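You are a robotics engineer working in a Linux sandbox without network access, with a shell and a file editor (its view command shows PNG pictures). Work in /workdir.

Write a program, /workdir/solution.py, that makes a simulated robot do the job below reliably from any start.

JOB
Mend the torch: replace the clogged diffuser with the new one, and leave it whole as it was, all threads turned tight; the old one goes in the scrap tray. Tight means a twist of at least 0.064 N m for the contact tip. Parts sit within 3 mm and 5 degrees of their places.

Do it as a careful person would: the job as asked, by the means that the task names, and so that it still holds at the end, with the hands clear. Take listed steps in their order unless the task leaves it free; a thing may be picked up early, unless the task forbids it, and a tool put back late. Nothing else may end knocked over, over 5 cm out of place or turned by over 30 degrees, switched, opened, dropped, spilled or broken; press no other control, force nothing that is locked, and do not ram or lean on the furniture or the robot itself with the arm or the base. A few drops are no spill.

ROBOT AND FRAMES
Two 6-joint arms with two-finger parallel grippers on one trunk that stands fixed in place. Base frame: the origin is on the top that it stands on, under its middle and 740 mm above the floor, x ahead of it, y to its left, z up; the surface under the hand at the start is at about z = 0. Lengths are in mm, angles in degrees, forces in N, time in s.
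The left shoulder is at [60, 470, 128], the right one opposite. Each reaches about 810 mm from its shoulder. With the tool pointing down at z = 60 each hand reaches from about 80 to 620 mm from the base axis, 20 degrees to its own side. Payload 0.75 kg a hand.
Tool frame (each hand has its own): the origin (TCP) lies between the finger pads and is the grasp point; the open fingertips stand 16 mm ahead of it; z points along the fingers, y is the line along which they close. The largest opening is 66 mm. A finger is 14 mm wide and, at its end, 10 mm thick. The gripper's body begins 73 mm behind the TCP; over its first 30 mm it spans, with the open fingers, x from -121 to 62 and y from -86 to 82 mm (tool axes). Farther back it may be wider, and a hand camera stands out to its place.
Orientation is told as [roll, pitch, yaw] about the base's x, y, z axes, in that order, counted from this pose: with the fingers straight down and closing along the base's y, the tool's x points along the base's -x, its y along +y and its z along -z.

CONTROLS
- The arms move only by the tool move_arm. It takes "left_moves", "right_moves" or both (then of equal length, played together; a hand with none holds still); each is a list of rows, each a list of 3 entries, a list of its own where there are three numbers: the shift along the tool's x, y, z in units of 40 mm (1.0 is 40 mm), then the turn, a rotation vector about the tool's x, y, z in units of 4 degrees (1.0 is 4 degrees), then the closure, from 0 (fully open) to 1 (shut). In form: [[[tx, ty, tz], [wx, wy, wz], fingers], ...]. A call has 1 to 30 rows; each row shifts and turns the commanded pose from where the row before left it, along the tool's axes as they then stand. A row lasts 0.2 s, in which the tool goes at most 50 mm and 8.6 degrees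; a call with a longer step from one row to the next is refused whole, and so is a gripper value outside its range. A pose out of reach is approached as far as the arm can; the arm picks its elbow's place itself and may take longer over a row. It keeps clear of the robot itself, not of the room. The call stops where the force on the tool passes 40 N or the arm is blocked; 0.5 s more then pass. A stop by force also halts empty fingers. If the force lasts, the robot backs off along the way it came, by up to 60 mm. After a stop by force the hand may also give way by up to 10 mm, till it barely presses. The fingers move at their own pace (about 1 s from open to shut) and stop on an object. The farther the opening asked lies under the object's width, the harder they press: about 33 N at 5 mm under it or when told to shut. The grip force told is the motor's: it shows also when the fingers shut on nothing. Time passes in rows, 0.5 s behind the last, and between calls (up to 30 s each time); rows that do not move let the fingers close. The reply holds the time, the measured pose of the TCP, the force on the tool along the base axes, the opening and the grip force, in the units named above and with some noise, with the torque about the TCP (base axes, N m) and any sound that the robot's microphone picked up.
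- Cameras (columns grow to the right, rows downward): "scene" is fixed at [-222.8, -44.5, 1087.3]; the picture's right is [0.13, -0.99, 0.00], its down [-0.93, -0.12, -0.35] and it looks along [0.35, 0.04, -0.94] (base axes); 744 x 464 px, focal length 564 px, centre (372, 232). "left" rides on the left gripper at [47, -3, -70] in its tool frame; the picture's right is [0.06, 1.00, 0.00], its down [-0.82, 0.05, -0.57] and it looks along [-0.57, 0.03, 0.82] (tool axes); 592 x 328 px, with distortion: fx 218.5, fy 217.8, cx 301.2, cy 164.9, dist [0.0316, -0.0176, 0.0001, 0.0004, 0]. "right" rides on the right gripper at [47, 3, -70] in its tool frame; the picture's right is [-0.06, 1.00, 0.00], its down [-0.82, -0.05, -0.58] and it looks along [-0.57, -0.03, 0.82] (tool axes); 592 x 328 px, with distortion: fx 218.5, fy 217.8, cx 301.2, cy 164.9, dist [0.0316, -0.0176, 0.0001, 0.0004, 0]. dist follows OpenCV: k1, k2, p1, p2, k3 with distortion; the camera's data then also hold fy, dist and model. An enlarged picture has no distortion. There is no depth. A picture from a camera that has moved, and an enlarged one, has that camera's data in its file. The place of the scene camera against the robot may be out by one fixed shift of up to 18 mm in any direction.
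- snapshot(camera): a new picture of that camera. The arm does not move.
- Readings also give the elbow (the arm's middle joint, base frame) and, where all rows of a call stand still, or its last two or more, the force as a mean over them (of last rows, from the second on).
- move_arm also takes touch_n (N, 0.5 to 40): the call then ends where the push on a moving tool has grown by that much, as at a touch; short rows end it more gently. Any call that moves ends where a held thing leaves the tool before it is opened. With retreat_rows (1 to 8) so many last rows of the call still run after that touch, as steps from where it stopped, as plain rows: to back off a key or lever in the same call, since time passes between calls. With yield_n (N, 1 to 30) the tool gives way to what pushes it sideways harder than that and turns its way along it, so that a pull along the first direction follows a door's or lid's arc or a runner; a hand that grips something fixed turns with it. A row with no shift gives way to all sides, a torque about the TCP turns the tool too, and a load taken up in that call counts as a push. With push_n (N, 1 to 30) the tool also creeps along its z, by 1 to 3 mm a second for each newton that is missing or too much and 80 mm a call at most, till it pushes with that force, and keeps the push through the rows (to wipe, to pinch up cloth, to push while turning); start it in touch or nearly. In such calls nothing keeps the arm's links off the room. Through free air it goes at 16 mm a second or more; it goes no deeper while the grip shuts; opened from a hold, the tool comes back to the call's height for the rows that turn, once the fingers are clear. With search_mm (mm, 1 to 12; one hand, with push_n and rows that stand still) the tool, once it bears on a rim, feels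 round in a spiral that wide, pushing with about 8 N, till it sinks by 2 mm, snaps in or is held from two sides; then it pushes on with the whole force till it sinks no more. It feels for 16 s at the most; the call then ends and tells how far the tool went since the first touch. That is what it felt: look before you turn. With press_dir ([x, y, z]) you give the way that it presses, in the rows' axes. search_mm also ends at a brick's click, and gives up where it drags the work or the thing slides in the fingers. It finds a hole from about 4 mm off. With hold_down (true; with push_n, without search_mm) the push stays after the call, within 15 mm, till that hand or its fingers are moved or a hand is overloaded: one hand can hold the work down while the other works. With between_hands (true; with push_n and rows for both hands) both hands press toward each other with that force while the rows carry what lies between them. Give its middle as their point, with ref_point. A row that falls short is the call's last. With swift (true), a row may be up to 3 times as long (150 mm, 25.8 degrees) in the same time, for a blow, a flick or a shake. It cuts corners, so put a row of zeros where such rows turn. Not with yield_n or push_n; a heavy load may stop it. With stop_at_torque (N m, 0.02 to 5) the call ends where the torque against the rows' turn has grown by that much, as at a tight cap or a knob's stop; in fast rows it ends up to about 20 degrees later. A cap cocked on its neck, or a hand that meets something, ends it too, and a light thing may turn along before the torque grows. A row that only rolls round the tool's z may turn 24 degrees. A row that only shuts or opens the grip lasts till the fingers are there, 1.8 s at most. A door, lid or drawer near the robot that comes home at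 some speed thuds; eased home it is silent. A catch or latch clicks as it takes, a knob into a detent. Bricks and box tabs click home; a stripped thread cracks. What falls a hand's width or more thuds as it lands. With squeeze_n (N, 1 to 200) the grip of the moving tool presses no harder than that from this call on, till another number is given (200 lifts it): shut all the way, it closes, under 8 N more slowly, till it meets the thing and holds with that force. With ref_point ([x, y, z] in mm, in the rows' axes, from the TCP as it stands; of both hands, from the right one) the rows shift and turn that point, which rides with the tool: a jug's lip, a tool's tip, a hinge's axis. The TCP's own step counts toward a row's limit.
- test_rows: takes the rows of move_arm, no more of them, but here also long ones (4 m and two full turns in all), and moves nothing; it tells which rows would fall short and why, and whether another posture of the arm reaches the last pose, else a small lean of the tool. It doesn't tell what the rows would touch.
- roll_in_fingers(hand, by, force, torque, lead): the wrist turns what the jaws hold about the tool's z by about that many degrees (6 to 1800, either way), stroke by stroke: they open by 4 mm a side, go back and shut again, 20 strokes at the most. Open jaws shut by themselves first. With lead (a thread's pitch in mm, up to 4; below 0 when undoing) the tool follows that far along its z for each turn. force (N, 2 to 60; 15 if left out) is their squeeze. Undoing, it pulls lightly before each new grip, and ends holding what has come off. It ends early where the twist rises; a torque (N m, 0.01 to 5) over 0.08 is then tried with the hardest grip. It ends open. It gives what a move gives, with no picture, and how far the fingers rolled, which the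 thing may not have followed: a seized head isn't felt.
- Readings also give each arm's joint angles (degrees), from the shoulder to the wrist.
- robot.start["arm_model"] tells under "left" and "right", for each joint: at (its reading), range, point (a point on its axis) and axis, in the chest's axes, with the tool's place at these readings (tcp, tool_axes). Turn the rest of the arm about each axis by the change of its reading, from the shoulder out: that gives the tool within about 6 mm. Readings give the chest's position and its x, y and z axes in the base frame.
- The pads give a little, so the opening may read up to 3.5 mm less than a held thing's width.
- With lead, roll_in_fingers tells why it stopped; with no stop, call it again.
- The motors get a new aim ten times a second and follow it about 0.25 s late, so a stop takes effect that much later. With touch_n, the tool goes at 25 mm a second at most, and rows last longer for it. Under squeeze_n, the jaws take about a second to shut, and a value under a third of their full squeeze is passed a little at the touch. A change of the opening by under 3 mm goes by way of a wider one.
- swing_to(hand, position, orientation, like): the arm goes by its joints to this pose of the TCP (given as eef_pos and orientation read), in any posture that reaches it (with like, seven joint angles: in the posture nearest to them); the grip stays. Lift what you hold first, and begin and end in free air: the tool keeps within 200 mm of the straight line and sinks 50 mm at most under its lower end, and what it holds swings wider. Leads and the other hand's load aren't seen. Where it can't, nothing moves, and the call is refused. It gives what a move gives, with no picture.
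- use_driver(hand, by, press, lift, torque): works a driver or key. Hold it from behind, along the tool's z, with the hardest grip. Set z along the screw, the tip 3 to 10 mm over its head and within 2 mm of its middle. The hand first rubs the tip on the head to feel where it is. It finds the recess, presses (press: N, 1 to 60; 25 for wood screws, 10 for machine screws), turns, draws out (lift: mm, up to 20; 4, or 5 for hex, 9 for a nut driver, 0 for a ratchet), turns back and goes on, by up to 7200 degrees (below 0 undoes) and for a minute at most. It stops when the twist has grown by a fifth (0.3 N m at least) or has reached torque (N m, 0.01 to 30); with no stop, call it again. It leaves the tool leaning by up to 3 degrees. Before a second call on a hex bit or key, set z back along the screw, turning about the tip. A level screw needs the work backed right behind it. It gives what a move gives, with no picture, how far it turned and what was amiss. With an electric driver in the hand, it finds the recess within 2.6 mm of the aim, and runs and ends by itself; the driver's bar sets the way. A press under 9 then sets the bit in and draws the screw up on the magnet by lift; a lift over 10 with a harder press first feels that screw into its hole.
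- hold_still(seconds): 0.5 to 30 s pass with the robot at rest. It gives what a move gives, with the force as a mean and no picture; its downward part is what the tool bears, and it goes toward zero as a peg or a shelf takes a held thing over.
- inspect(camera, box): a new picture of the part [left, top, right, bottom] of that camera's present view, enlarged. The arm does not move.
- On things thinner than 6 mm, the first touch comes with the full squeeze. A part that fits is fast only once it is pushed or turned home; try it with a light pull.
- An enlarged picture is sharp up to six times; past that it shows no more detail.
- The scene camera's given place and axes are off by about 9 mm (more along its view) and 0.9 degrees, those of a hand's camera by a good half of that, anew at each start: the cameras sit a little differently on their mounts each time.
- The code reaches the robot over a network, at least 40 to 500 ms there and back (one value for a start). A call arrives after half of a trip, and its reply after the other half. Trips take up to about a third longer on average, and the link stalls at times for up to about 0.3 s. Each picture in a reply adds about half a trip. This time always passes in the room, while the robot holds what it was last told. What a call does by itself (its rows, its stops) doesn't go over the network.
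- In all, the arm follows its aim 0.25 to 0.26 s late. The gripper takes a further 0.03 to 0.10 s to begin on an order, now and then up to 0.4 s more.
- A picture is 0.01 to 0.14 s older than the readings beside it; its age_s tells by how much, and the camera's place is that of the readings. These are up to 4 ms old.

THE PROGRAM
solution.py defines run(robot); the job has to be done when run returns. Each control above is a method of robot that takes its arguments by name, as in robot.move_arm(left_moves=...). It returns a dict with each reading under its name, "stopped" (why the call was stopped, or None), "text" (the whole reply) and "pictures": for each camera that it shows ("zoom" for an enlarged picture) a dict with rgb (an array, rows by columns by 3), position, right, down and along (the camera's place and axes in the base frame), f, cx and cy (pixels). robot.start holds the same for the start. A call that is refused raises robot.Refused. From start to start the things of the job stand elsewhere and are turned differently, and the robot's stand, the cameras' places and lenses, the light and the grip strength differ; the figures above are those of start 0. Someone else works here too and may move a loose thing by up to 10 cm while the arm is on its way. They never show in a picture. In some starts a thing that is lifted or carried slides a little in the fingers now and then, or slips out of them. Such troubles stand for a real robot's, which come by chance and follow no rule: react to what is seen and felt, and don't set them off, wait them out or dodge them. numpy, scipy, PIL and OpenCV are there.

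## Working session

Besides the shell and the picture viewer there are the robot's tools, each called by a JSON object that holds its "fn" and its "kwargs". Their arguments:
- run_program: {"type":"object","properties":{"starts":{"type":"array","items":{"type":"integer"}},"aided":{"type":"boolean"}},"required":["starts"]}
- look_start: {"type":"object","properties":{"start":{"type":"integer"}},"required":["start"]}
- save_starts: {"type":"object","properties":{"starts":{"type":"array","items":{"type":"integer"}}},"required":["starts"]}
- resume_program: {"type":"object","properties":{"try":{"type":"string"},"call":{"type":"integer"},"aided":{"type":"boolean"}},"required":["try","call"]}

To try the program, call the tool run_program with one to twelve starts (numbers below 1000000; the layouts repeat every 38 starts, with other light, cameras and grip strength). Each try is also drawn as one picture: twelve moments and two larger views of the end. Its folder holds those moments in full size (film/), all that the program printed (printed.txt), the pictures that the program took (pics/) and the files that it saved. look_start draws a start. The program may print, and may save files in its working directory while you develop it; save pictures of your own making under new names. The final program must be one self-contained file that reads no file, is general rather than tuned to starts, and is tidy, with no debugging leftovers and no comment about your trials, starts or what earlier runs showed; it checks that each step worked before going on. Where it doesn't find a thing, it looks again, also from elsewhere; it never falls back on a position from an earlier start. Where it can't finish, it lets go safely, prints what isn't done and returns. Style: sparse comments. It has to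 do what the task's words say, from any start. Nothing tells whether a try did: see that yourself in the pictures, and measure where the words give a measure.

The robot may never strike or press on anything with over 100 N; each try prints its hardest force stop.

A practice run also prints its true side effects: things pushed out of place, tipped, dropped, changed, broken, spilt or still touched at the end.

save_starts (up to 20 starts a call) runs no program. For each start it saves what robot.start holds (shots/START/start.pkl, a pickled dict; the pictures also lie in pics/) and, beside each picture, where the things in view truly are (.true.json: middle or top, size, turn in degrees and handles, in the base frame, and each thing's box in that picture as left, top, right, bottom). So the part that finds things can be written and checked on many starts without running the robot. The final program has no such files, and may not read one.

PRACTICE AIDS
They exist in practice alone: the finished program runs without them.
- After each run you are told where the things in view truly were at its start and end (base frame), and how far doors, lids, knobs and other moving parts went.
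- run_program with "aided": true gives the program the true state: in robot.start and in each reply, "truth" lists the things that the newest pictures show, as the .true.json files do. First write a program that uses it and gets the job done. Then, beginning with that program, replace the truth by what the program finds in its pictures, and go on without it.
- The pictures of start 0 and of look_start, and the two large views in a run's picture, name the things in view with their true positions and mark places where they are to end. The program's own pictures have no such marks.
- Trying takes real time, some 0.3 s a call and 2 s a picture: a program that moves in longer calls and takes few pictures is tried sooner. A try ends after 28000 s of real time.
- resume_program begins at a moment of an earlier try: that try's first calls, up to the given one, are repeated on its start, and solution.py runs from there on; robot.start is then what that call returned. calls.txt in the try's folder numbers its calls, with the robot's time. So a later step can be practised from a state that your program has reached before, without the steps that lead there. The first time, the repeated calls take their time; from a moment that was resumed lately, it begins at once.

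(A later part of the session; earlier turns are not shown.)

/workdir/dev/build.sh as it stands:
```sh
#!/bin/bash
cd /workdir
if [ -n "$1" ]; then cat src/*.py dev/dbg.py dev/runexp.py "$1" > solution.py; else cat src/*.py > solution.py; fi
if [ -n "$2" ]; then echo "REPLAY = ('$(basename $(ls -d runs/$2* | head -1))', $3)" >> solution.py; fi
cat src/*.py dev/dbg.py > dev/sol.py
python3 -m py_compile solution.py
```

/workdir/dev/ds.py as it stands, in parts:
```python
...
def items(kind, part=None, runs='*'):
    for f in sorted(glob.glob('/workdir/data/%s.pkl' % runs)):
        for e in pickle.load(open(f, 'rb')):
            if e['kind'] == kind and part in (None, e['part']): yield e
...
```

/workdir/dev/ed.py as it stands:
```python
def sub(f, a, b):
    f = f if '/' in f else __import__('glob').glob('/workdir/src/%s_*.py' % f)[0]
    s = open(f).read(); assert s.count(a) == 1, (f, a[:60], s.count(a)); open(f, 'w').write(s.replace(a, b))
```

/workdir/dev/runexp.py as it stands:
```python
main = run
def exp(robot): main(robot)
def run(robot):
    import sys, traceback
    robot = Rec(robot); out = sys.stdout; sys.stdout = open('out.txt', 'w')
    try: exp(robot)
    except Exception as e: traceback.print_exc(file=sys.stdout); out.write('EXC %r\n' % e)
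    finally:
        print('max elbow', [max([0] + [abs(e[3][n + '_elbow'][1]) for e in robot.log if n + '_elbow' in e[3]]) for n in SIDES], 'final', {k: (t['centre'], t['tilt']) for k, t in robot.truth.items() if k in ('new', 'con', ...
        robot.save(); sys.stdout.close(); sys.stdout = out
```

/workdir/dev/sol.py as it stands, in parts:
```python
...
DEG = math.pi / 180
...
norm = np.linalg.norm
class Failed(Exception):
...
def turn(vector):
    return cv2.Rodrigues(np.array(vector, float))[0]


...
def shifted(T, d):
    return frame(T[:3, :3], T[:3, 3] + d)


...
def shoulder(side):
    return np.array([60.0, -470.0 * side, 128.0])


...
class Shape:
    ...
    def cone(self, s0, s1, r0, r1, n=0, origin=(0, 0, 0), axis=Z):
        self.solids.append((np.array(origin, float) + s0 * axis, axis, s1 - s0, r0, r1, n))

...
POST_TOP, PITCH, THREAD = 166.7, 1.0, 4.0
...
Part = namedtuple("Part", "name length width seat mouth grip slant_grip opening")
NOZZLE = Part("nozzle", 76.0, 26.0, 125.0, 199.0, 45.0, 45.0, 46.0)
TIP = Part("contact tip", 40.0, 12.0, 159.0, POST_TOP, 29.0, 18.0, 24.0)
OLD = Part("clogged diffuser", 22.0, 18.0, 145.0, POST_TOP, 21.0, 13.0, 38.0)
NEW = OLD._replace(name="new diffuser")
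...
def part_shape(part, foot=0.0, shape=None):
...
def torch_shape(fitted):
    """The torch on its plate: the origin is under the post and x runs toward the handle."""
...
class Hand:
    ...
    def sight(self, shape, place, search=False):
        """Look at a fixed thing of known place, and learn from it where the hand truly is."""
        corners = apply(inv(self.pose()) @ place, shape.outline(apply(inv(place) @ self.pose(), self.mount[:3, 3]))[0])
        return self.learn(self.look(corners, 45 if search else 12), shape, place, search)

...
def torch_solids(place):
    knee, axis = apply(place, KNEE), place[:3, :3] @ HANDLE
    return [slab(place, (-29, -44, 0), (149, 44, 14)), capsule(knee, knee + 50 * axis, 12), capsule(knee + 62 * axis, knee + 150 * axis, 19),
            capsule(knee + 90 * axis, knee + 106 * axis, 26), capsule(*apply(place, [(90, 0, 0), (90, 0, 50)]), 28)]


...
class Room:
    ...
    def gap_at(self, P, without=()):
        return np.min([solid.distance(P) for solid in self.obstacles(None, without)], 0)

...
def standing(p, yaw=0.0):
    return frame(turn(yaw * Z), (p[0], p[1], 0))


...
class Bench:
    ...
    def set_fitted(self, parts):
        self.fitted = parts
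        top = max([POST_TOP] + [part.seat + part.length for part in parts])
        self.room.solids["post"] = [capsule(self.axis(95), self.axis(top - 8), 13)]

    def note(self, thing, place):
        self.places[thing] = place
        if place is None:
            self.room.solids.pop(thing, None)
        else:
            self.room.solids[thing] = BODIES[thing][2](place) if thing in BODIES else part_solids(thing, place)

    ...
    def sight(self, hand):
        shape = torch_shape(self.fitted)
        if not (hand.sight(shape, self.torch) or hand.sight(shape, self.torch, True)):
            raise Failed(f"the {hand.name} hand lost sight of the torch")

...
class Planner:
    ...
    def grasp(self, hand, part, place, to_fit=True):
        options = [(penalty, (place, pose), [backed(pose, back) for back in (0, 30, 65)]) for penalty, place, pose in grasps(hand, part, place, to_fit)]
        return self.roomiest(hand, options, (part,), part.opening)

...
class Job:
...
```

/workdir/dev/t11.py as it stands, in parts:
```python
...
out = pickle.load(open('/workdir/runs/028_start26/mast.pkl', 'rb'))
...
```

View /workdir/pics/t.png

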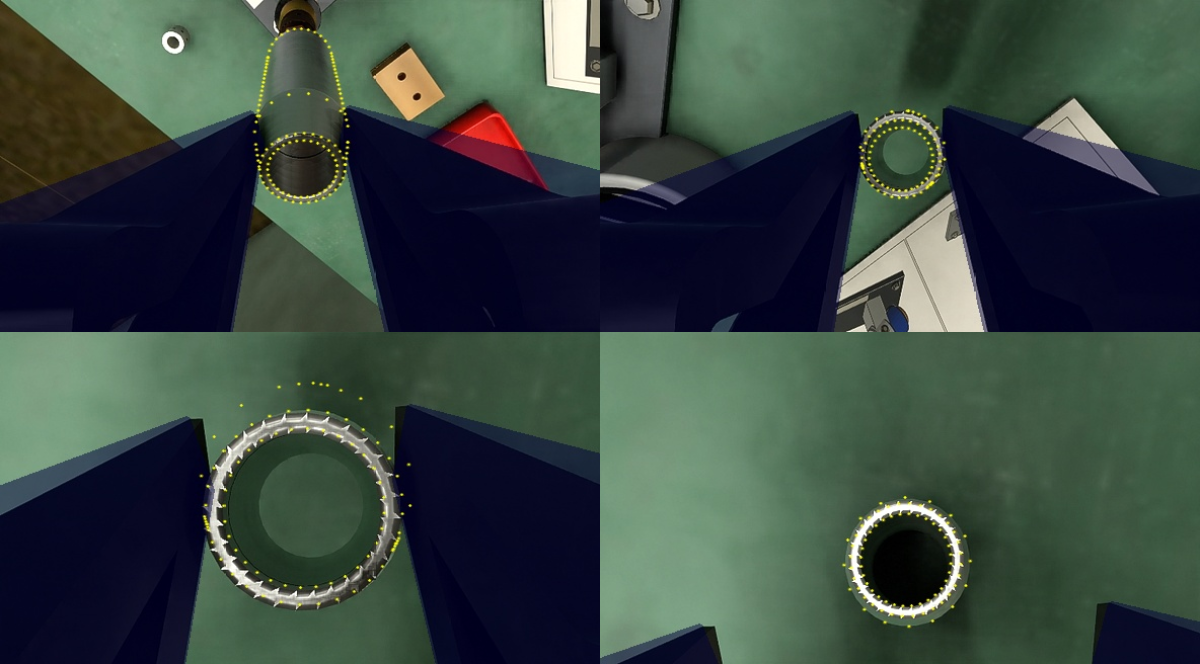

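```bash
cd /workdir; for d in runs/02[5679]_*; do echo "$(basename $d): $(grep -E 'check_grip' $d/out.txt | sed -E 's/^ *#([0-9]+) check_grip = ([0-9.None]+).*grip \[ *([-0-9.]+) +[-0-9.]+ +([-0-9. ]+)\] \[ *([-0-9.]+).*/\4\/\5/' | tr -d ' ' | grep -v '#' | tr '\n' ' ')"; done | cut -c1-230
```

```text
025_start1: 65.7/1.4 67.4/0.4 28.7/-0.2 23./-0.9 23.2/-0.9 22.5/0.9 22.4/1.1 24.3/1.2 24.7/1.1 25.5/-0.7 17.4/0.5 17.4/0.5 16.9/1.2 30.3/-0.1 30.4/-0. 51.4/12.3 51.5/12.3 51.7/12. 
025_start15: 53.9/0.8 54.8/0.4 27.6/0.1 23./-1.1 23./-1. 23./-1.1 20.8/-1.5 20.8/-1.5 20.1/-1. 27.8/-0. 27.8/-0.2 49.6/1. 49.5/1. 51.2/1.3 
025_start5: 50.1/1.3 50.6/1. 27.3/0.1 22.8/-0.7 22.7/-0.7 22.9/-0.8 22.4/-0.7 22.4/-0.8 22.4/-0.9 27./0.1 27.3/-0. 52.1/0.3 52.1/0.3 51.6/0.6 
026_start11: 50./2.2 50.5/1.9 29.6/0. 22.7/-0.5 22.8/-0.5 22.5/-0.6 22.6/-0.6 22.3/-0.1 22.5/-1. 30.6/0.1 30.6/0.1 50.7/0.5 50.6/0.6 50.4/0.7 
026_start12: 52.9/0.9 52.5/0.8 30.2/-0.5 23.3/-0.7 23.4/-0.9 23.5/-0.9 17.4/-33.7 17.2/-33.7 17.1/-33.6 29.8/-0.4 30./-0.7 53.6/-0.4 53.7/-0.4 52.1/0.2 
026_start13: 51.4/0.5 51.2/0.3 28.8/-0.3 22.9/-0.6 22.9/-0.7 23./-0.6 20.3/-0.6 20.3/-0.6 19.3/1.3 28.9/-0.2 29.1/-0.4 52.5/0.4 52.4/0.4 52.7/0.4 
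026_start14: 53.1/1.6 52.4/1.5 30.4/0.2 23.6/-1. 23.6/-1. 23.8/-0.9 17.9/12.6 18.1/12.6 18.3/12.4 30.6/0. 30.3/0.2 52.2/0.7 52.2/0.7 51.1/1.2 
026_start16: 50.7/2. 50.9/1.7 29.6/0.2 22.8/-0.8 22.9/-0.9 23.2/-1. 22./-0.8 21.9/-0.9 21.9/-0.8 29.9/-0.2 29.6/-0.1 52.2/-0.2 52.4/-0.2 50.9/0.2 
026_start17: 53.7/0.9 54.4/0.4 28.4/-0.1 24.8/-1.5 25./-1.6 24.7/-1.4 22.1/-0.7 22.3/-0.6 22./-0.7 28.1/0. 28.3/-0.1 50.7/0.4 51./0.3 50.8/0.6 
026_start2: 52.9/0.6 53.2/0.4 28.5/-0.1 22.5/-0.9 22.5/-0.9 23.6/-0.9 19.6/-12.1 19.7/-12.3 19.5/-10.6 28.7/-0. 28.5/-0.1 50.4/0.8 50.5/0.7 50.7/0.5 
026_start3: 51.8/0.6 53.5/-0.4 29.8/-0.6 23./-0.5 23.2/-0.5 23.4/-0.6 20.2/-23.6 20.2/-23.6 20.5/-23.7 29.6/-0.4 31.2/-0.4 49.4/0.4 49.3/0.5 49.7/0.4 
026_start4: 53./0.4 52.7/0.3 28.9/-0.4 19.9/-0.6 19.9/-0.7 19.2/0.9 18.7/-11.9 18.7/-11.9 18.9/-11.8 29.8/-0.2 31.6/0. 49.1/0.6 49./0.8 49.3/0.8 
026_start6: 51.4/2. 51.8/1.7 29.9/-0.6 24./-1.1 24.1/-1.1 17.9/35.4 21.8/-0.8 21.9/-0.9 22.3/-1.1 29.8/-0.4 29.8/-0.4 50.9/0.7 50.9/0.8 51.1/0.5 
026_start7: 52.3/0.4 52.5/0.3 29.4/-0.1 24./-1. 24./-1.1 24.2/-1.1 21./-0.6 20.9/-0.6 21.3/-0.8 21.7/-0.9 29./0.2 29.2/0. 50.9/0.4 50.8/0.3 51./0.3 
026_start9: 52.8/0.2 52.8/-0. 29.5/-0.8 23.3/-0.9 23.4/-1. 16.7/35.1 29.3/-0.7 
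027_start18: 52.7/0.6 53.4/0.2 30.1/0.6 23.6/-1.1 23.6/-1.1 23.9/-1.3 30.4/0.4 30.1/0.6 51.2/0.5 51.2/0.5 51.2/0.5 
027_start19: 51.1/0.9 51.1/0.7 29.1/-0.6 21.9/-12.6 21.9/-12.6 23.2/-12.8 29.1/-0.6 29.1/-0.6 51./0.3 51./0.4 51.1/0.6 
027_start20: 51./2.9 51.5/2.6 29.2/0.3 20.8/12.5 21./12.5 21.8/12.4 22./12.3 21.2/12.4 29./0.4 29.1/0.3 51.5/0.2 51.5/0.2 51.5/0.2 
027_start21: 53./-0. 53.4/0.8 26.7/-1.1 20.9/-1.3 21.2/-1.6 19.8/0.9 26.4/-1.1 26.6/-1.2 51./-0.1 51./-0.1 51.5/-0.4 
027_start22: 55./0.5 55.2/0.4 28.6/0.3 19.8/-0.4 20.1/-0.5 19.9/-0.4 28.1/1.1 28.5/0.3 51.4/-0. 51.4/-0. 51.4/-0. 51.4/-0. 51.4/-0. 51.4/-0. 72.2/-0.7 78.5/2.4 
027_start23: 51.5/1.2 51.7/0.9 27.6/0.2 22.1/-0.6 22.1/-0.6 22.6/-0.7 28./-0.1 27.4/0.4 51.9/0.4 51.8/0.5 51.9/0.4 
027_start24: 52.7/1. 53.7/1.1 30.1/0. 20./-0.6 20./-0.7 20.5/-1. 30.4/0. 31.7/0. 49.4/0.4 49.3/0.5 49.4/0.5 
027_start25: 53.6/1.3 53.8/1.3 27.3/-0.2 19.9/0.4 20.1/0.4 25.7/-1.7 26.6/-2.2 26.7/-3. 29.6/-3.8 30.1/-4. 30.1/-4. 30.1/-4. 25./26.2 25.1/26.2 27.3/26.2 31.2/25.6 28.3/25.8 21.7/41.4 21.7/41.4 21.4/40.9 27.4/-0.1 27.4/-0.1 50.5/0
027_start26: 53.9/0.5 54.3/0.2 29.1/0.2 21.6/-0.8 21.8/-0.9 22./-1.1 30.6/0. 30.4/0.2 52.7/13.3 52.7/13.3 52.5/13.5 
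027_start27: 52.1/0.3 51.8/0.5 30.8/-0.9 17.1/-33.2 17.2/-33.1 17.2/-32.9 30.6/-0.7 30.6/-0.8 51.7/1.1 51.6/1.1 51.6/0.4 
027_start29: 50.6/1.3 50.9/1.2 29.2/-0. 19.4/-0.6 19.3/-0.6 19.5/-0.7 28.5/0.5 29./-0.2 52.5/-0.1 52.5/-0.1 52./0.1 
027_start9: 53.8/0.1 53.9/-0.2 27.7/-0.9 19.8/-0.8 19.9/-0.9 20.1/-1.2 27.5/-0.8 27.6/-0.9 53.4/-0.3 51.9/0.2 51.8/0.2 
029_start20: 44.7/1.3 45./1.1 29.2/0.1 20.9/-0.3 20.9/-0.3 20.9/-0.3 18.9/12.1 18.9/12.1 19.9/11.9 29.5/-0.2 30.1/-0.7 44.7/-0.2 44.7/-0.2 44.4/-0. 
029_start22: 44.6/0.2 43.5/0.7 30./0.4 21.8/-0.1 21.8/-0.1 21.8/-0.1 22.3/0. 22.2/0.1 22.1/0.2 31.1/-0.2 31.7/0.2 80.2/1.9 80.1/1.9 81./2.1 
029_start25: 46.7/0. 46.8/-0.1 28.6/-0.1 17.3/0.3 17.3/0.3 17.3/0.3 18.9/0.6 18.9/0.6 19.4/0.5 28.4/0.1 28.7/-0.1 42.9/0.6 42.9/0.6 42.9/0.6 
029_start26: 42.9/1.1 43./1. 29.4/0.1 22.8/-0.3 22.8/-0.3 22.8/-0.3 21.2/0.1 21.3/0. 21.5/0.1 31.2/0.2 31.7/-0.2 65.5/1. 65.4/1.1 65.4/1.3 
029_start30: 47.1/0.2 47./0.1 29.6/-0.4 22.1/0. 22.1/0. 22.1/0. 19.3/-0.4 19.4/-0.4 19.5/-0.5 29.7/-0.4 29.6/-0.5 43.9/1.3 44.2/1.1 44.6/0.6 
029_start31: 45./-0.1 45.5/-0.4 27.2/0.7 23.8/-0.3 23.8/-0.3 23.8/-0.3 18.2/-12. 18.2/-12. 18.5/-12.1 27.7/0.1 29.1/-0.7 42.7/0.4 42.6/0.4 42.8/0.5 
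029_start32: 75./-0.8 67.6/23.2 69.7/23.2 32.4/-0.7 21.1/-0.1 21.1/-0.1 21.1/-0.1 21.3/0.4 21.4/0.3 21.1/0.4 32.1/-0.4 32.2/-0.5 45.6/0.5 45.2/0.7 45.3/0.8 
029_start33: 44.2/-0. 44./0.1 28.4/-0. 20.4/0.3 20.4/0.3 20.4/0.3 19.6/0.6 19.6/0.5 19.6/0.6 28.1/0.2 28.6/-0.3 41.6/1. 41.6/1. 41.7/0.9 
029_start34: 45.9/0.2 46.2/-0. 28.5/0.1 18.5/0.4 18.5/0.4 18.5/0.4 20.2/12. 20.2/12. 20.2/12. 20.2/11.9 28.1/0.3 29.8/-0.7 44.1/0.9 44.1/0.9 44.2/0.8 
029_start35: 45.1/0.3 45.6/0. 25.5/1.2 23./0.2 23./0.2 23./0.2 18.5/0.3 18.2/0.3 18./0.4 25.6/1.4 25.5/1.3 25.8/2. 43.6/0.1 43.6/0.2 43.7/-0. 
029_start36: 44.9/1. 44.8/0.8 27.4/0.7 19.1/0.4 19.1/0.4 19.1/0.4 20.9/12.1 21./12. 20.8/12.1 27.8/0.4 32.2/-0.1 44.1/0.4 44.1/0.5 43.8/0.7 
029_start8: 45.2/0.2 45.5/0. 29.3/-0. 20.2/0.1 20.2/0.1 20.2/0.1 15.1/-32.7 15./-32.7 15./-32.6 29.6/1.3 31.2/-0.2 42.4/0.4 42.5/0.3 42.4/0.3 
```

```bash
cd /workdir; cat > dev/raw.py <<'E'
import pickle, sys, glob
d = sorted(glob.glob('/workdir/runs/' + sys.argv[1] + '*'))[0]
s, log = pickle.load(open(d + '/log.pkl', 'rb')); h = sys.argv[4]; names = sys.argv[5].split(',') if len(sys.argv) > 5 else ['ste']
for i in range(int(sys.argv[2]), int(sys.argv[3]) + 1):
    n, kw, _, r = log[i - 1]
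    rows = kw.get(h + '_moves'); tr = [(t['name'][:3], t['centre'], t['tilt']) for t in r.get('truth', []) if 'centre' in t and t['name'][:3] in names]
    print(i, n, len(rows) if rows else '', {k: v for k, v in kw.items() if 'moves' not in k}, r.get('t'), r.get(h + '_eef_pos'), r.get(h + '_grip_width'), r.get(h + '_grasp_force'), r.get(h + '_contact_force'), tr if n != 'move_arm' else '', [l for l in r['text'].split('\n') if 'heard' in l or 'stopped' in l])
E
python3 dev/raw.py 029_start22 505 513 right; echo; python3 dev/raw.py 029_start32 41 50 right; echo; python3 dev/raw.py 029_start26 570 580 right
```

```text
505 inspect  {'camera': 'right', 'box': [215, 73, 360, 281]} None None None None None [('ste', [176.0, -178.0, 38.0], 0)] []
506 move_arm 2 {'squeeze_n': 200} 786.2 [174.7, -177.9, 48.5] 25.4 33.4 [-1.1, -0.6, 4.7]  []
507 move_arm 6 {} 788.2 [173.4, -181.7, 86.5] 22.9 33.1 [0.8, 1.7, -5.7]  []
508 inspect  {'camera': 'right', 'box': [229, 65, 347, 289]} None None None None None [('ste', [176.0, -182.0, 39.0], 0)] []
509 inspect  {'camera': 'right', 'box': [229, 65, 347, 289]} None None None None None [('ste', [176.0, -182.0, 39.0], 0)] []
510 move_arm 12 {} 793.5 [173.3, -185.3, 303.2] 22.9 32.9 [-2.1, -3.7, -6.7]  []
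511 move_arm 11 {} 796.8 [54.3, -43.4, 317.3] 22.9 33.2 [0.7, -9.9, -8.2]  []
512 inspect  {'camera': 'right', 'box': [237, 0, 356, 104]} None None None None None [('ste', [55.0, -40.0, 268.0], 1)] []
513 inspect  {'camera': 'right', 'box': [229, 65, 347, 289]} None None None None None [('ste', [55.0, -40.0, 268.0], 1)] []

41 inspect  {'camera': 'right', 'box': [130, 0, 359, 247]} None None None None None [('ste', [55.0, 10.0, 163.0], 0)] []
42 move_arm 2 {'squeeze_n': 200} 86.5 [51.2, 17.6, 169.9] 25.3 32.5 [0.8, -7.7, 0.3]  []
43 move_arm 17 {} 90.5 [50.3, 20.3, 266.2] 23.0 33.1 [0.8, -11.3, -7.1]  ['heard: pop']
44 inspect  {'camera': 'right', 'box': [241, 65, 360, 257]} None None None None None [('ste', [55.0, 13.0, 229.0], 2)] []
45 move_arm 12 {} 100.6 [-50.8, -175.9, 252.5] 22.8 33.2 [-2.3, 6.8, 1.3]  []
46 move_arm 11 {} 103.5 [-96.4, -154.9, 125.0] 22.8 32.7 [-0.4, -0.3, 1.3]  []
47 inspect  {'camera': 'right', 'box': [241, 65, 360, 257]} None None None None None [('ste', [-100.0, -146.0, 92.0], 33)] []
48 move_arm 11 {} 107.0 [-96.0, -155.6, 189.1] 22.8 32.9 [-1.2, 1.2, -5.7]  []
49 move_arm 9 {} 111.3 [-98.4, -152.5, 123.3] 22.8 33.1 [3.0, -5.6, -1.7]  []
50 inspect  {'camera': 'right', 'box': [242, 109, 360, 193]} None None None None None [('ste', [-93.0, -157.0, 88.0], 9)] []

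570 inspect  {'camera': 'right', 'box': [227, 64, 385, 284]} None None None None None [('ste', [-111.0, -219.0, 38.0], 0)] []
571 move_arm 2 {'squeeze_n': 200} 731.7 [-126.2, -205.2, 43.3] 25.1 32.9 [-1.6, 2.5, 1.7]  []
572 move_arm 6 {} 733.6 [-122.4, -210.4, 81.2] 25.0 33.1 [0.0, 0.3, -4.9]  []
573 inspect  {'camera': 'right', 'box': [244, 58, 365, 291]} None None None None None [('ste', [-107.0, -226.0, 55.0], 2)] []
574 inspect  {'camera': 'right', 'box': [244, 58, 365, 291]} None None None None None [('ste', [-108.0, -226.0, 55.0], 2)] []
575 move_arm 8 {} 737.1 [-124.0, -208.6, 231.2] 25.0 32.8 [0.5, -0.5, -5.1]  []
576 move_arm 15 {} 739.5 [-29.8, -75.0, 274.0] 25.0 32.7 [1.7, -7.7, -5.7]  []
577 move_arm 2 {} 740.5 [-25.7, -94.2, 270.6] 25.0 32.6 [-2.2, 7.0, 2.7]  []
578 move_arm 8 {} 742.7 [40.9, 21.2, 298.9] 25.0 32.5 [1.0, -4.6, -1.8]  []
579 inspect  {'camera': 'right', 'box': [194, 0, 343, 111]} None None None None None [('ste', [52.0, 5.0, 273.0], 1)] []
580 inspect  {'camera': 'right', 'box': [244, 58, 365, 291]} None None None None None [('ste', [52.0, 5.0, 273.0], 1)] []
```

```bash
cd /workdir; cat > dev/t12.py <<'E'
import pickle, sys, glob
for d in sorted(glob.glob('/workdir/runs/' + sys.argv[1] + '*')):
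    s, log = pickle.load(open(d + '/log.pkl', 'rb'))
    seq = []
    for i, (n, kw, _, r) in enumerate(log):
        for t in r.get('truth', []):
            if t['name'] == 'contact tip' and 'centre' in t and n != 'move_arm':
                e = (t['centre'][2], t['yaw'])
                if not seq or seq[-1][1:] != e: seq.append((i + 1,) + e)
    side = next(k[:-6] for n, kw, _, r in log if 'stop_at_torque' in kw for k in kw if k.endswith('_moves'))
    i0 = max(i for i, (n, kw, _, r) in enumerate(log) if 'stop_at_torque' in kw)
    tz = [log[i][3][side + '_ft_torque'][2] for i in range(i0, i0 + 14) if side + '_ft_torque' in log[i][3]]
    print(d[-11:], [e for e in seq if 178 <= e[1] <= 184], tz)
E
python3 dev/t12.py 029 | cut -c1-330
```

```text
029_start20 [(5, 179.0, 90.0), (285, 183.0, 84.0), (374, 179.0, -157.0)] [-0.05, 0.19, 0.31, 0.29, 0.05, -0.03, -0.04, 0.03, 0.0, -0.03]
029_start22 [(4, 179.0, 90.0), (350, 183.0, 131.0), (493, 179.0, -109.0)] [-0.04, 0.14, 0.29, 0.24, 0.0, 0.02, -0.02, -0.04, 0.01, -0.01, 0.04]
029_start25 [(4, 179.0, -90.0), (288, 183.0, 159.0), (388, 179.0, -82.0)] [-0.03, 0.15, 0.33, 0.31, 0.02, -0.04, 0.01, -0.02, -0.01, 0.03]
029_start26 [(4, 179.0, 90.0), (376, 183.0, 53.0), (559, 179.0, 111.0)] [0.03, 0.17, 0.31, 0.31, 0.0, 0.0, -0.05, -0.01, 0.04, 0.0, 0.02]
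029_start30 [(4, 179.0, 90.0), (333, 183.0, 49.0), (492, 179.0, 107.0)] [-0.01, 0.16, 0.32, 0.32, 0.05, -0.01, -0.03, -0.03, -0.04, -0.03, 0.07]
029_start31 [(5, 179.0, -90.0), (284, 183.0, 159.0), (373, 179.0, -82.0)] [0.02, 0.15, 0.12, 0.2, 0.26, 0.24, 0.02, 0.02, -0.01, 0.0, -0.06]
029_start32 [(3, 179.0, 90.0), (394, 183.0, 52.0), (526, 179.0, 111.0)] [-0.06, 0.12, 0.34, 0.25, 0.02, 0.01, -0.05, -0.03, -0.06, 0.03, -0.01]
029_start33 [(4, 179.0, -90.0), (261, 183.0, 160.0), (360, 179.0, -82.0)] [-0.05, 0.11, 0.33, 0.3, 0.01, -0.03, -0.01, 0.02, -0.04, -0.02]
029_start34 [(4, 179.0, -90.0), (281, 183.0, 160.0), (363, 179.0, -81.0)] [-0.15, 0.04, 0.12, 0.16, 0.18, 0.3, 0.25, 0.03, 0.01, -0.02, -0.02, -0.02]
029_start35 [(5, 179.0, -90.0), (294, 183.0, 160.0), (375, 179.0, -97.0)] [-0.09, 0.11, 0.27, 0.26, 0.05, 0.0, -0.02, 0.03, -0.01, 0.01, 0.0]
029_start36 [(4, 179.0, 90.0), (365, 183.0, 51.0), (477, 179.0, 110.0)] [-0.03, 0.14, 0.12, 0.16, 0.29, 0.2, 0.34, 0.28, -0.02, 0.03, 0.05, 0.07]
/029_start8 [(4, 179.0, -90.0), (269, 183.0, 159.0), (339, 179.0, -82.0)] [0.02, 0.15, 0.1, 0.23, 0.22, 0.04, 0.01, 0.0, -0.02, 0.0, -0.03]
```

```bash
cd /workdir/dev
python3 - <<'E'
from ed import sub
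sub('c', 'NOZZLE = Part("nozzle", 76.0, 26.0, 125.0, 199.0, 45.0, 45.0, 46.0)', 'NOZZLE = Part("nozzle", 76.0, 26.0, 125.0, 199.0, 36.0, 45.0, 46.0)')
sub('c', '''    """The torch on its plate: the origin is under the post and x runs toward the handle."""
''', '''    """The torch on its plate: the origin is under the post and x runs toward the handle.

    fitted gives each part's height over its seat; without it, all over the collar is left out."""
''')
sub('c', '''    if NOZZLE in fitted:
        return part_shape(NOZZLE, NOZZLE.seat, s)
''', '''    if fitted is None:
        s.cone(125, 220, 13, 13)
        return s
    if NOZZLE in fitted:
        return part_shape(NOZZLE, NOZZLE.seat + fitted[NOZZLE], s)
''')
sub('c', "part_shape(NEW, NEW.seat, s)", "part_shape(NEW, NEW.seat + fitted.get(NEW, 0), s)")
sub('c', "return part_shape(TIP, TIP.seat, s)", "return part_shape(TIP, TIP.seat + fitted[TIP], s)")
sub('f', "torch_shape([NOZZLE]), []", "torch_shape({NOZZLE: 0}), []")
sub('g', "self.torch, self.fitted, self.places, self.views = None, [], {}, []", "self.torch, self.fitted, self.places, self.views = None, {OLD: 0, TIP: 0}, {}, []")
sub('g', '''    def set_fitted(self, parts):
        self.fitted = parts
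        top = max([POST_TOP] + [part.seat + part.length for part in parts])
''', '''    def note_fitted(self, part, height):
        """Note how far over its seat a part stands on the torch; None when it is off it."""
        self.fitted = {p: h for p, h in {**self.fitted, part: height}.items() if h is not None}
        top = max([POST_TOP] + [p.seat + h + p.length for p, h in self.fitted.items()])
''')
sub('g', "torch_shape([NOZZLE]), torch, True", "torch_shape({NOZZLE: 0}), torch, True")
sub('g', "self.set_fitted([OLD, TIP, NOZZLE])", "self.note_fitted(NOZZLE, 0)")
sub('g', '''        shape = torch_shape(self.fitted)
        if not (hand.sight(shape, self.torch) or hand.sight(shape, self.torch, True)):
''', '''        tries = ((self.fitted, False), (None, False), (self.fitted, True), (None, True))
        if not any(hand.sight(torch_shape(fitted), self.torch, search) for fitted, search in tries):
''')
sub('g', '''        shape, place = part_shape(part), shifted(self.torch, part.seat * Z)
''', '''        self.sight(hand)
        shape, place = part_shape(part), shifted(self.torch, part.seat * Z)
''')
sub('g', '''                if self.places["tray"] is not None and self.places[NEW] is not None:
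                    del self.room.solids["unseen"]
                    return
        raise Failed("the torch, the scrap tray or the new diffuser was not found")
''', '''                if self.places["tray"] is not None and self.places[NEW] is not None:
                    break
        if self.places.get("tray") is None:
            raise Failed("the torch or the scrap tray was not found")
        del self.room.solids["unseen"]
''')
E
cat ../src/i_job.py | sed -n 1,60p >/dev/null; python3 - <<'E'
import pickle
L = pickle.load(open('/workdir/dev/layouts.pkl', 'rb'))
print(type(L)); k = list(L)[0] if isinstance(L, dict) else 0; print(k, L[k])
E
cat /workdir/dev/t11.py | head -40
```

```text
<class 'dict'>
0 {'new diffuser': ([74.0, -202.0, 11.0], 156.0), 'contact tip': ([145.0, -10.0, 179.0], -90.0), 'steel gas nozzle': ([145.0, -10.0, 163.0], -90.0), 'scrap tray': ([165.0, -270.0, 15.0], -90.0), 'leaflet': ([426.0, -57.0, 133.0], -78.0), 'tip block': ([165.0, -140.0, 8.0], -90.0)}
from ds import *
import re
out = pickle.load(open('/workdir/runs/028_start26/mast.pkl', 'rb'))
bad = [(c, T, t) for T, c, t in out if 'row 4:' in t and 'body' in t]; ok = [(c, T) for T, c, t in out if 'every' in t]
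print(len(out), len(bad), len(ok), [t[30:90] for T, c, t in out if 'every' not in t and not ('row 4:' in t and 'body' in t)][:4])
print('bad', np.sort([c for c, _, _ in bad]).round().astype(int)); print('ok', np.sort([c for c, _ in ok]).round().astype(int)[:60])
for c, T, t in sorted(bad, key=lambda e: -e[0])[:10]: print('%.0f' % c, short(T), re.search(r'short by [^;]*', t).group(0))
```

```bash
cd /workdir; dev/build.sh dev/e0.py; cd dev; cat > t13.py <<'E'
import pickle, sys, types
from sol import *
L = pickle.load(open('layouts.pkl', 'rb')); rng = np.random.default_rng(0)
def world(k):
    robot = types.SimpleNamespace(start=pickle.load(open('/workdir/shots/%d/start.pkl' % k, 'rb')))
    job = Job(robot); b = job.bench; l = L[k]
    p, yaw = l['steel gas nozzle']; b.torch = standing(p, (yaw + 90) * DEG); job.room.solids['torch'] = torch_solids(b.torch)
    for name, key in (('tray', 'scrap tray'), ('block', 'tip block'), ('leaflet', 'leaflet')):
        if key in l: b.note(name, standing(l[key][0], l[key][1] * DEG))
    b.fitted = {}; b.note_fitted(OLD, None)
    near, far = sorted(job.hands, key=lambda h: norm(shoulder(h.side) - b.places['tray'][:3, 3]))
    return job, near, far, l
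if __name__ == '__main__':
    n = bad = helped = 0
    for k in range(38):
        job, near, far, l = world(k)
        if 'new diffuser' not in l: continue
        for _ in range(10):
            p = np.r_[l['new diffuser'][0][:2], 0] + rng.uniform(30, 100) * turn(rng.uniform(0, 7) * Z) @ X
            if job.room.gap_at(p + 8 * Z) < 25: continue
            r = Planner.grasp.__wrapped__(job.plan, near, NEW, standing(p))[1]; n += 1
            if r < 4:
                r2 = Planner.grasp.__wrapped__(job.plan, far, NEW, standing(p))[1]
                print(k, near.name, p.round(), 'D %.0f T %.0f' % (r, r2)); bad += r < 0; helped += r < 0 < r2
    print(n, bad, helped)
E
grep -h "note(leaflet\|register\|note(tray" ../runs/029_start20/out.txt | head; python3 -c "
import pickle; L=pickle.load(open('layouts.pkl','rb')); print(L[20])"; time python3 t13.py
```

```text
  #30 note(tray,[222.2 151.7   0. ]@18) = None |  
  #30 note(leaflet,[-198.4 -101.6    0. ]@94) = None |  
{'new diffuser': ([183.0, 1.0, 11.0], -46.0), 'steel gas nozzle': ([105.0, -40.0, 163.0], 90.0), 'tip block': ([85.0, 90.0, 8.0], 90.0)}Traceback (most recent call last):
  File "/workdir/dev/t13.py", line 16, in <module>
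    job, near, far, l = world(k)
                        ~~~~~^^^
  File "/workdir/dev/t13.py", line 9, in world
    if key in l: b.note(name, standing(l[key][0], l[key][1] * DEG))
                 ~~~~~~^^^^^^^^^^^^^^^^^^^^^^^^^^^^^^^^^^^^^^^^^^^^
  File "/workdir/dev/sol.py", line 1779, in g
    print(pad + '#%d %s%s = %s | %s %s' % (len(rec.log), name, '(%s)' % ','.join(short(x) for x in a) if name == 'note' else '', short(r), state(h) if h and name not in QUIET else '', m))
                                               ^^^^^^^
AttributeError: 'NoneType' object has no attribute 'log'

real	0m1.052s
user	0m0.892s
sys	0m0.149s
```

```bash
cd /workdir/dev; python3 - <<'E'
import pickle, glob, re, os
L = pickle.load(open('layouts.pkl', 'rb'))
for d in sorted(glob.glob('/workdir/runs/02[2-9]_*')):
    k = int(d.split('start')[1]) % 38
    if all(n in L[k] for n in ('scrap tray', 'leaflet', 'tip block', 'new diffuser')) or not os.path.exists(d + '/log.pkl'): continue
    s, log = pickle.load(open(d + '/log.pkl', 'rb'))
    for e in log[:40]:
        for t in e[3].get('truth', []):
            if 'centre' in t: L[k].setdefault(t['name'], (t['centre'], t['yaw']))
pickle.dump(L, open('layouts.pkl', 'wb'))
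print([(k, n) for k in L for n in ('scrap tray', 'leaflet', 'tip block', 'new diffuser') if n not in L[k]])
E
sed -i 's/^L = pickle.load/DBG["rec"] = types.SimpleNamespace(log=[]); Bench.note = Bench.note.__wrapped__\nL = pickle.load/' t13.py; time python3 t13.py
```

```text
[(37, 'leaflet')]
1 right [307. 144.   0.] D -19 T -14
12 right [124. -79.   0.] D 4 T 5
28 right [-37. -75.   0.] D 2 T -7
30 left [109.  19.   0.] D 1 T -4
274 1 0
real	0m47.159s
user	0m45.324s
sys	0m0.278s
```

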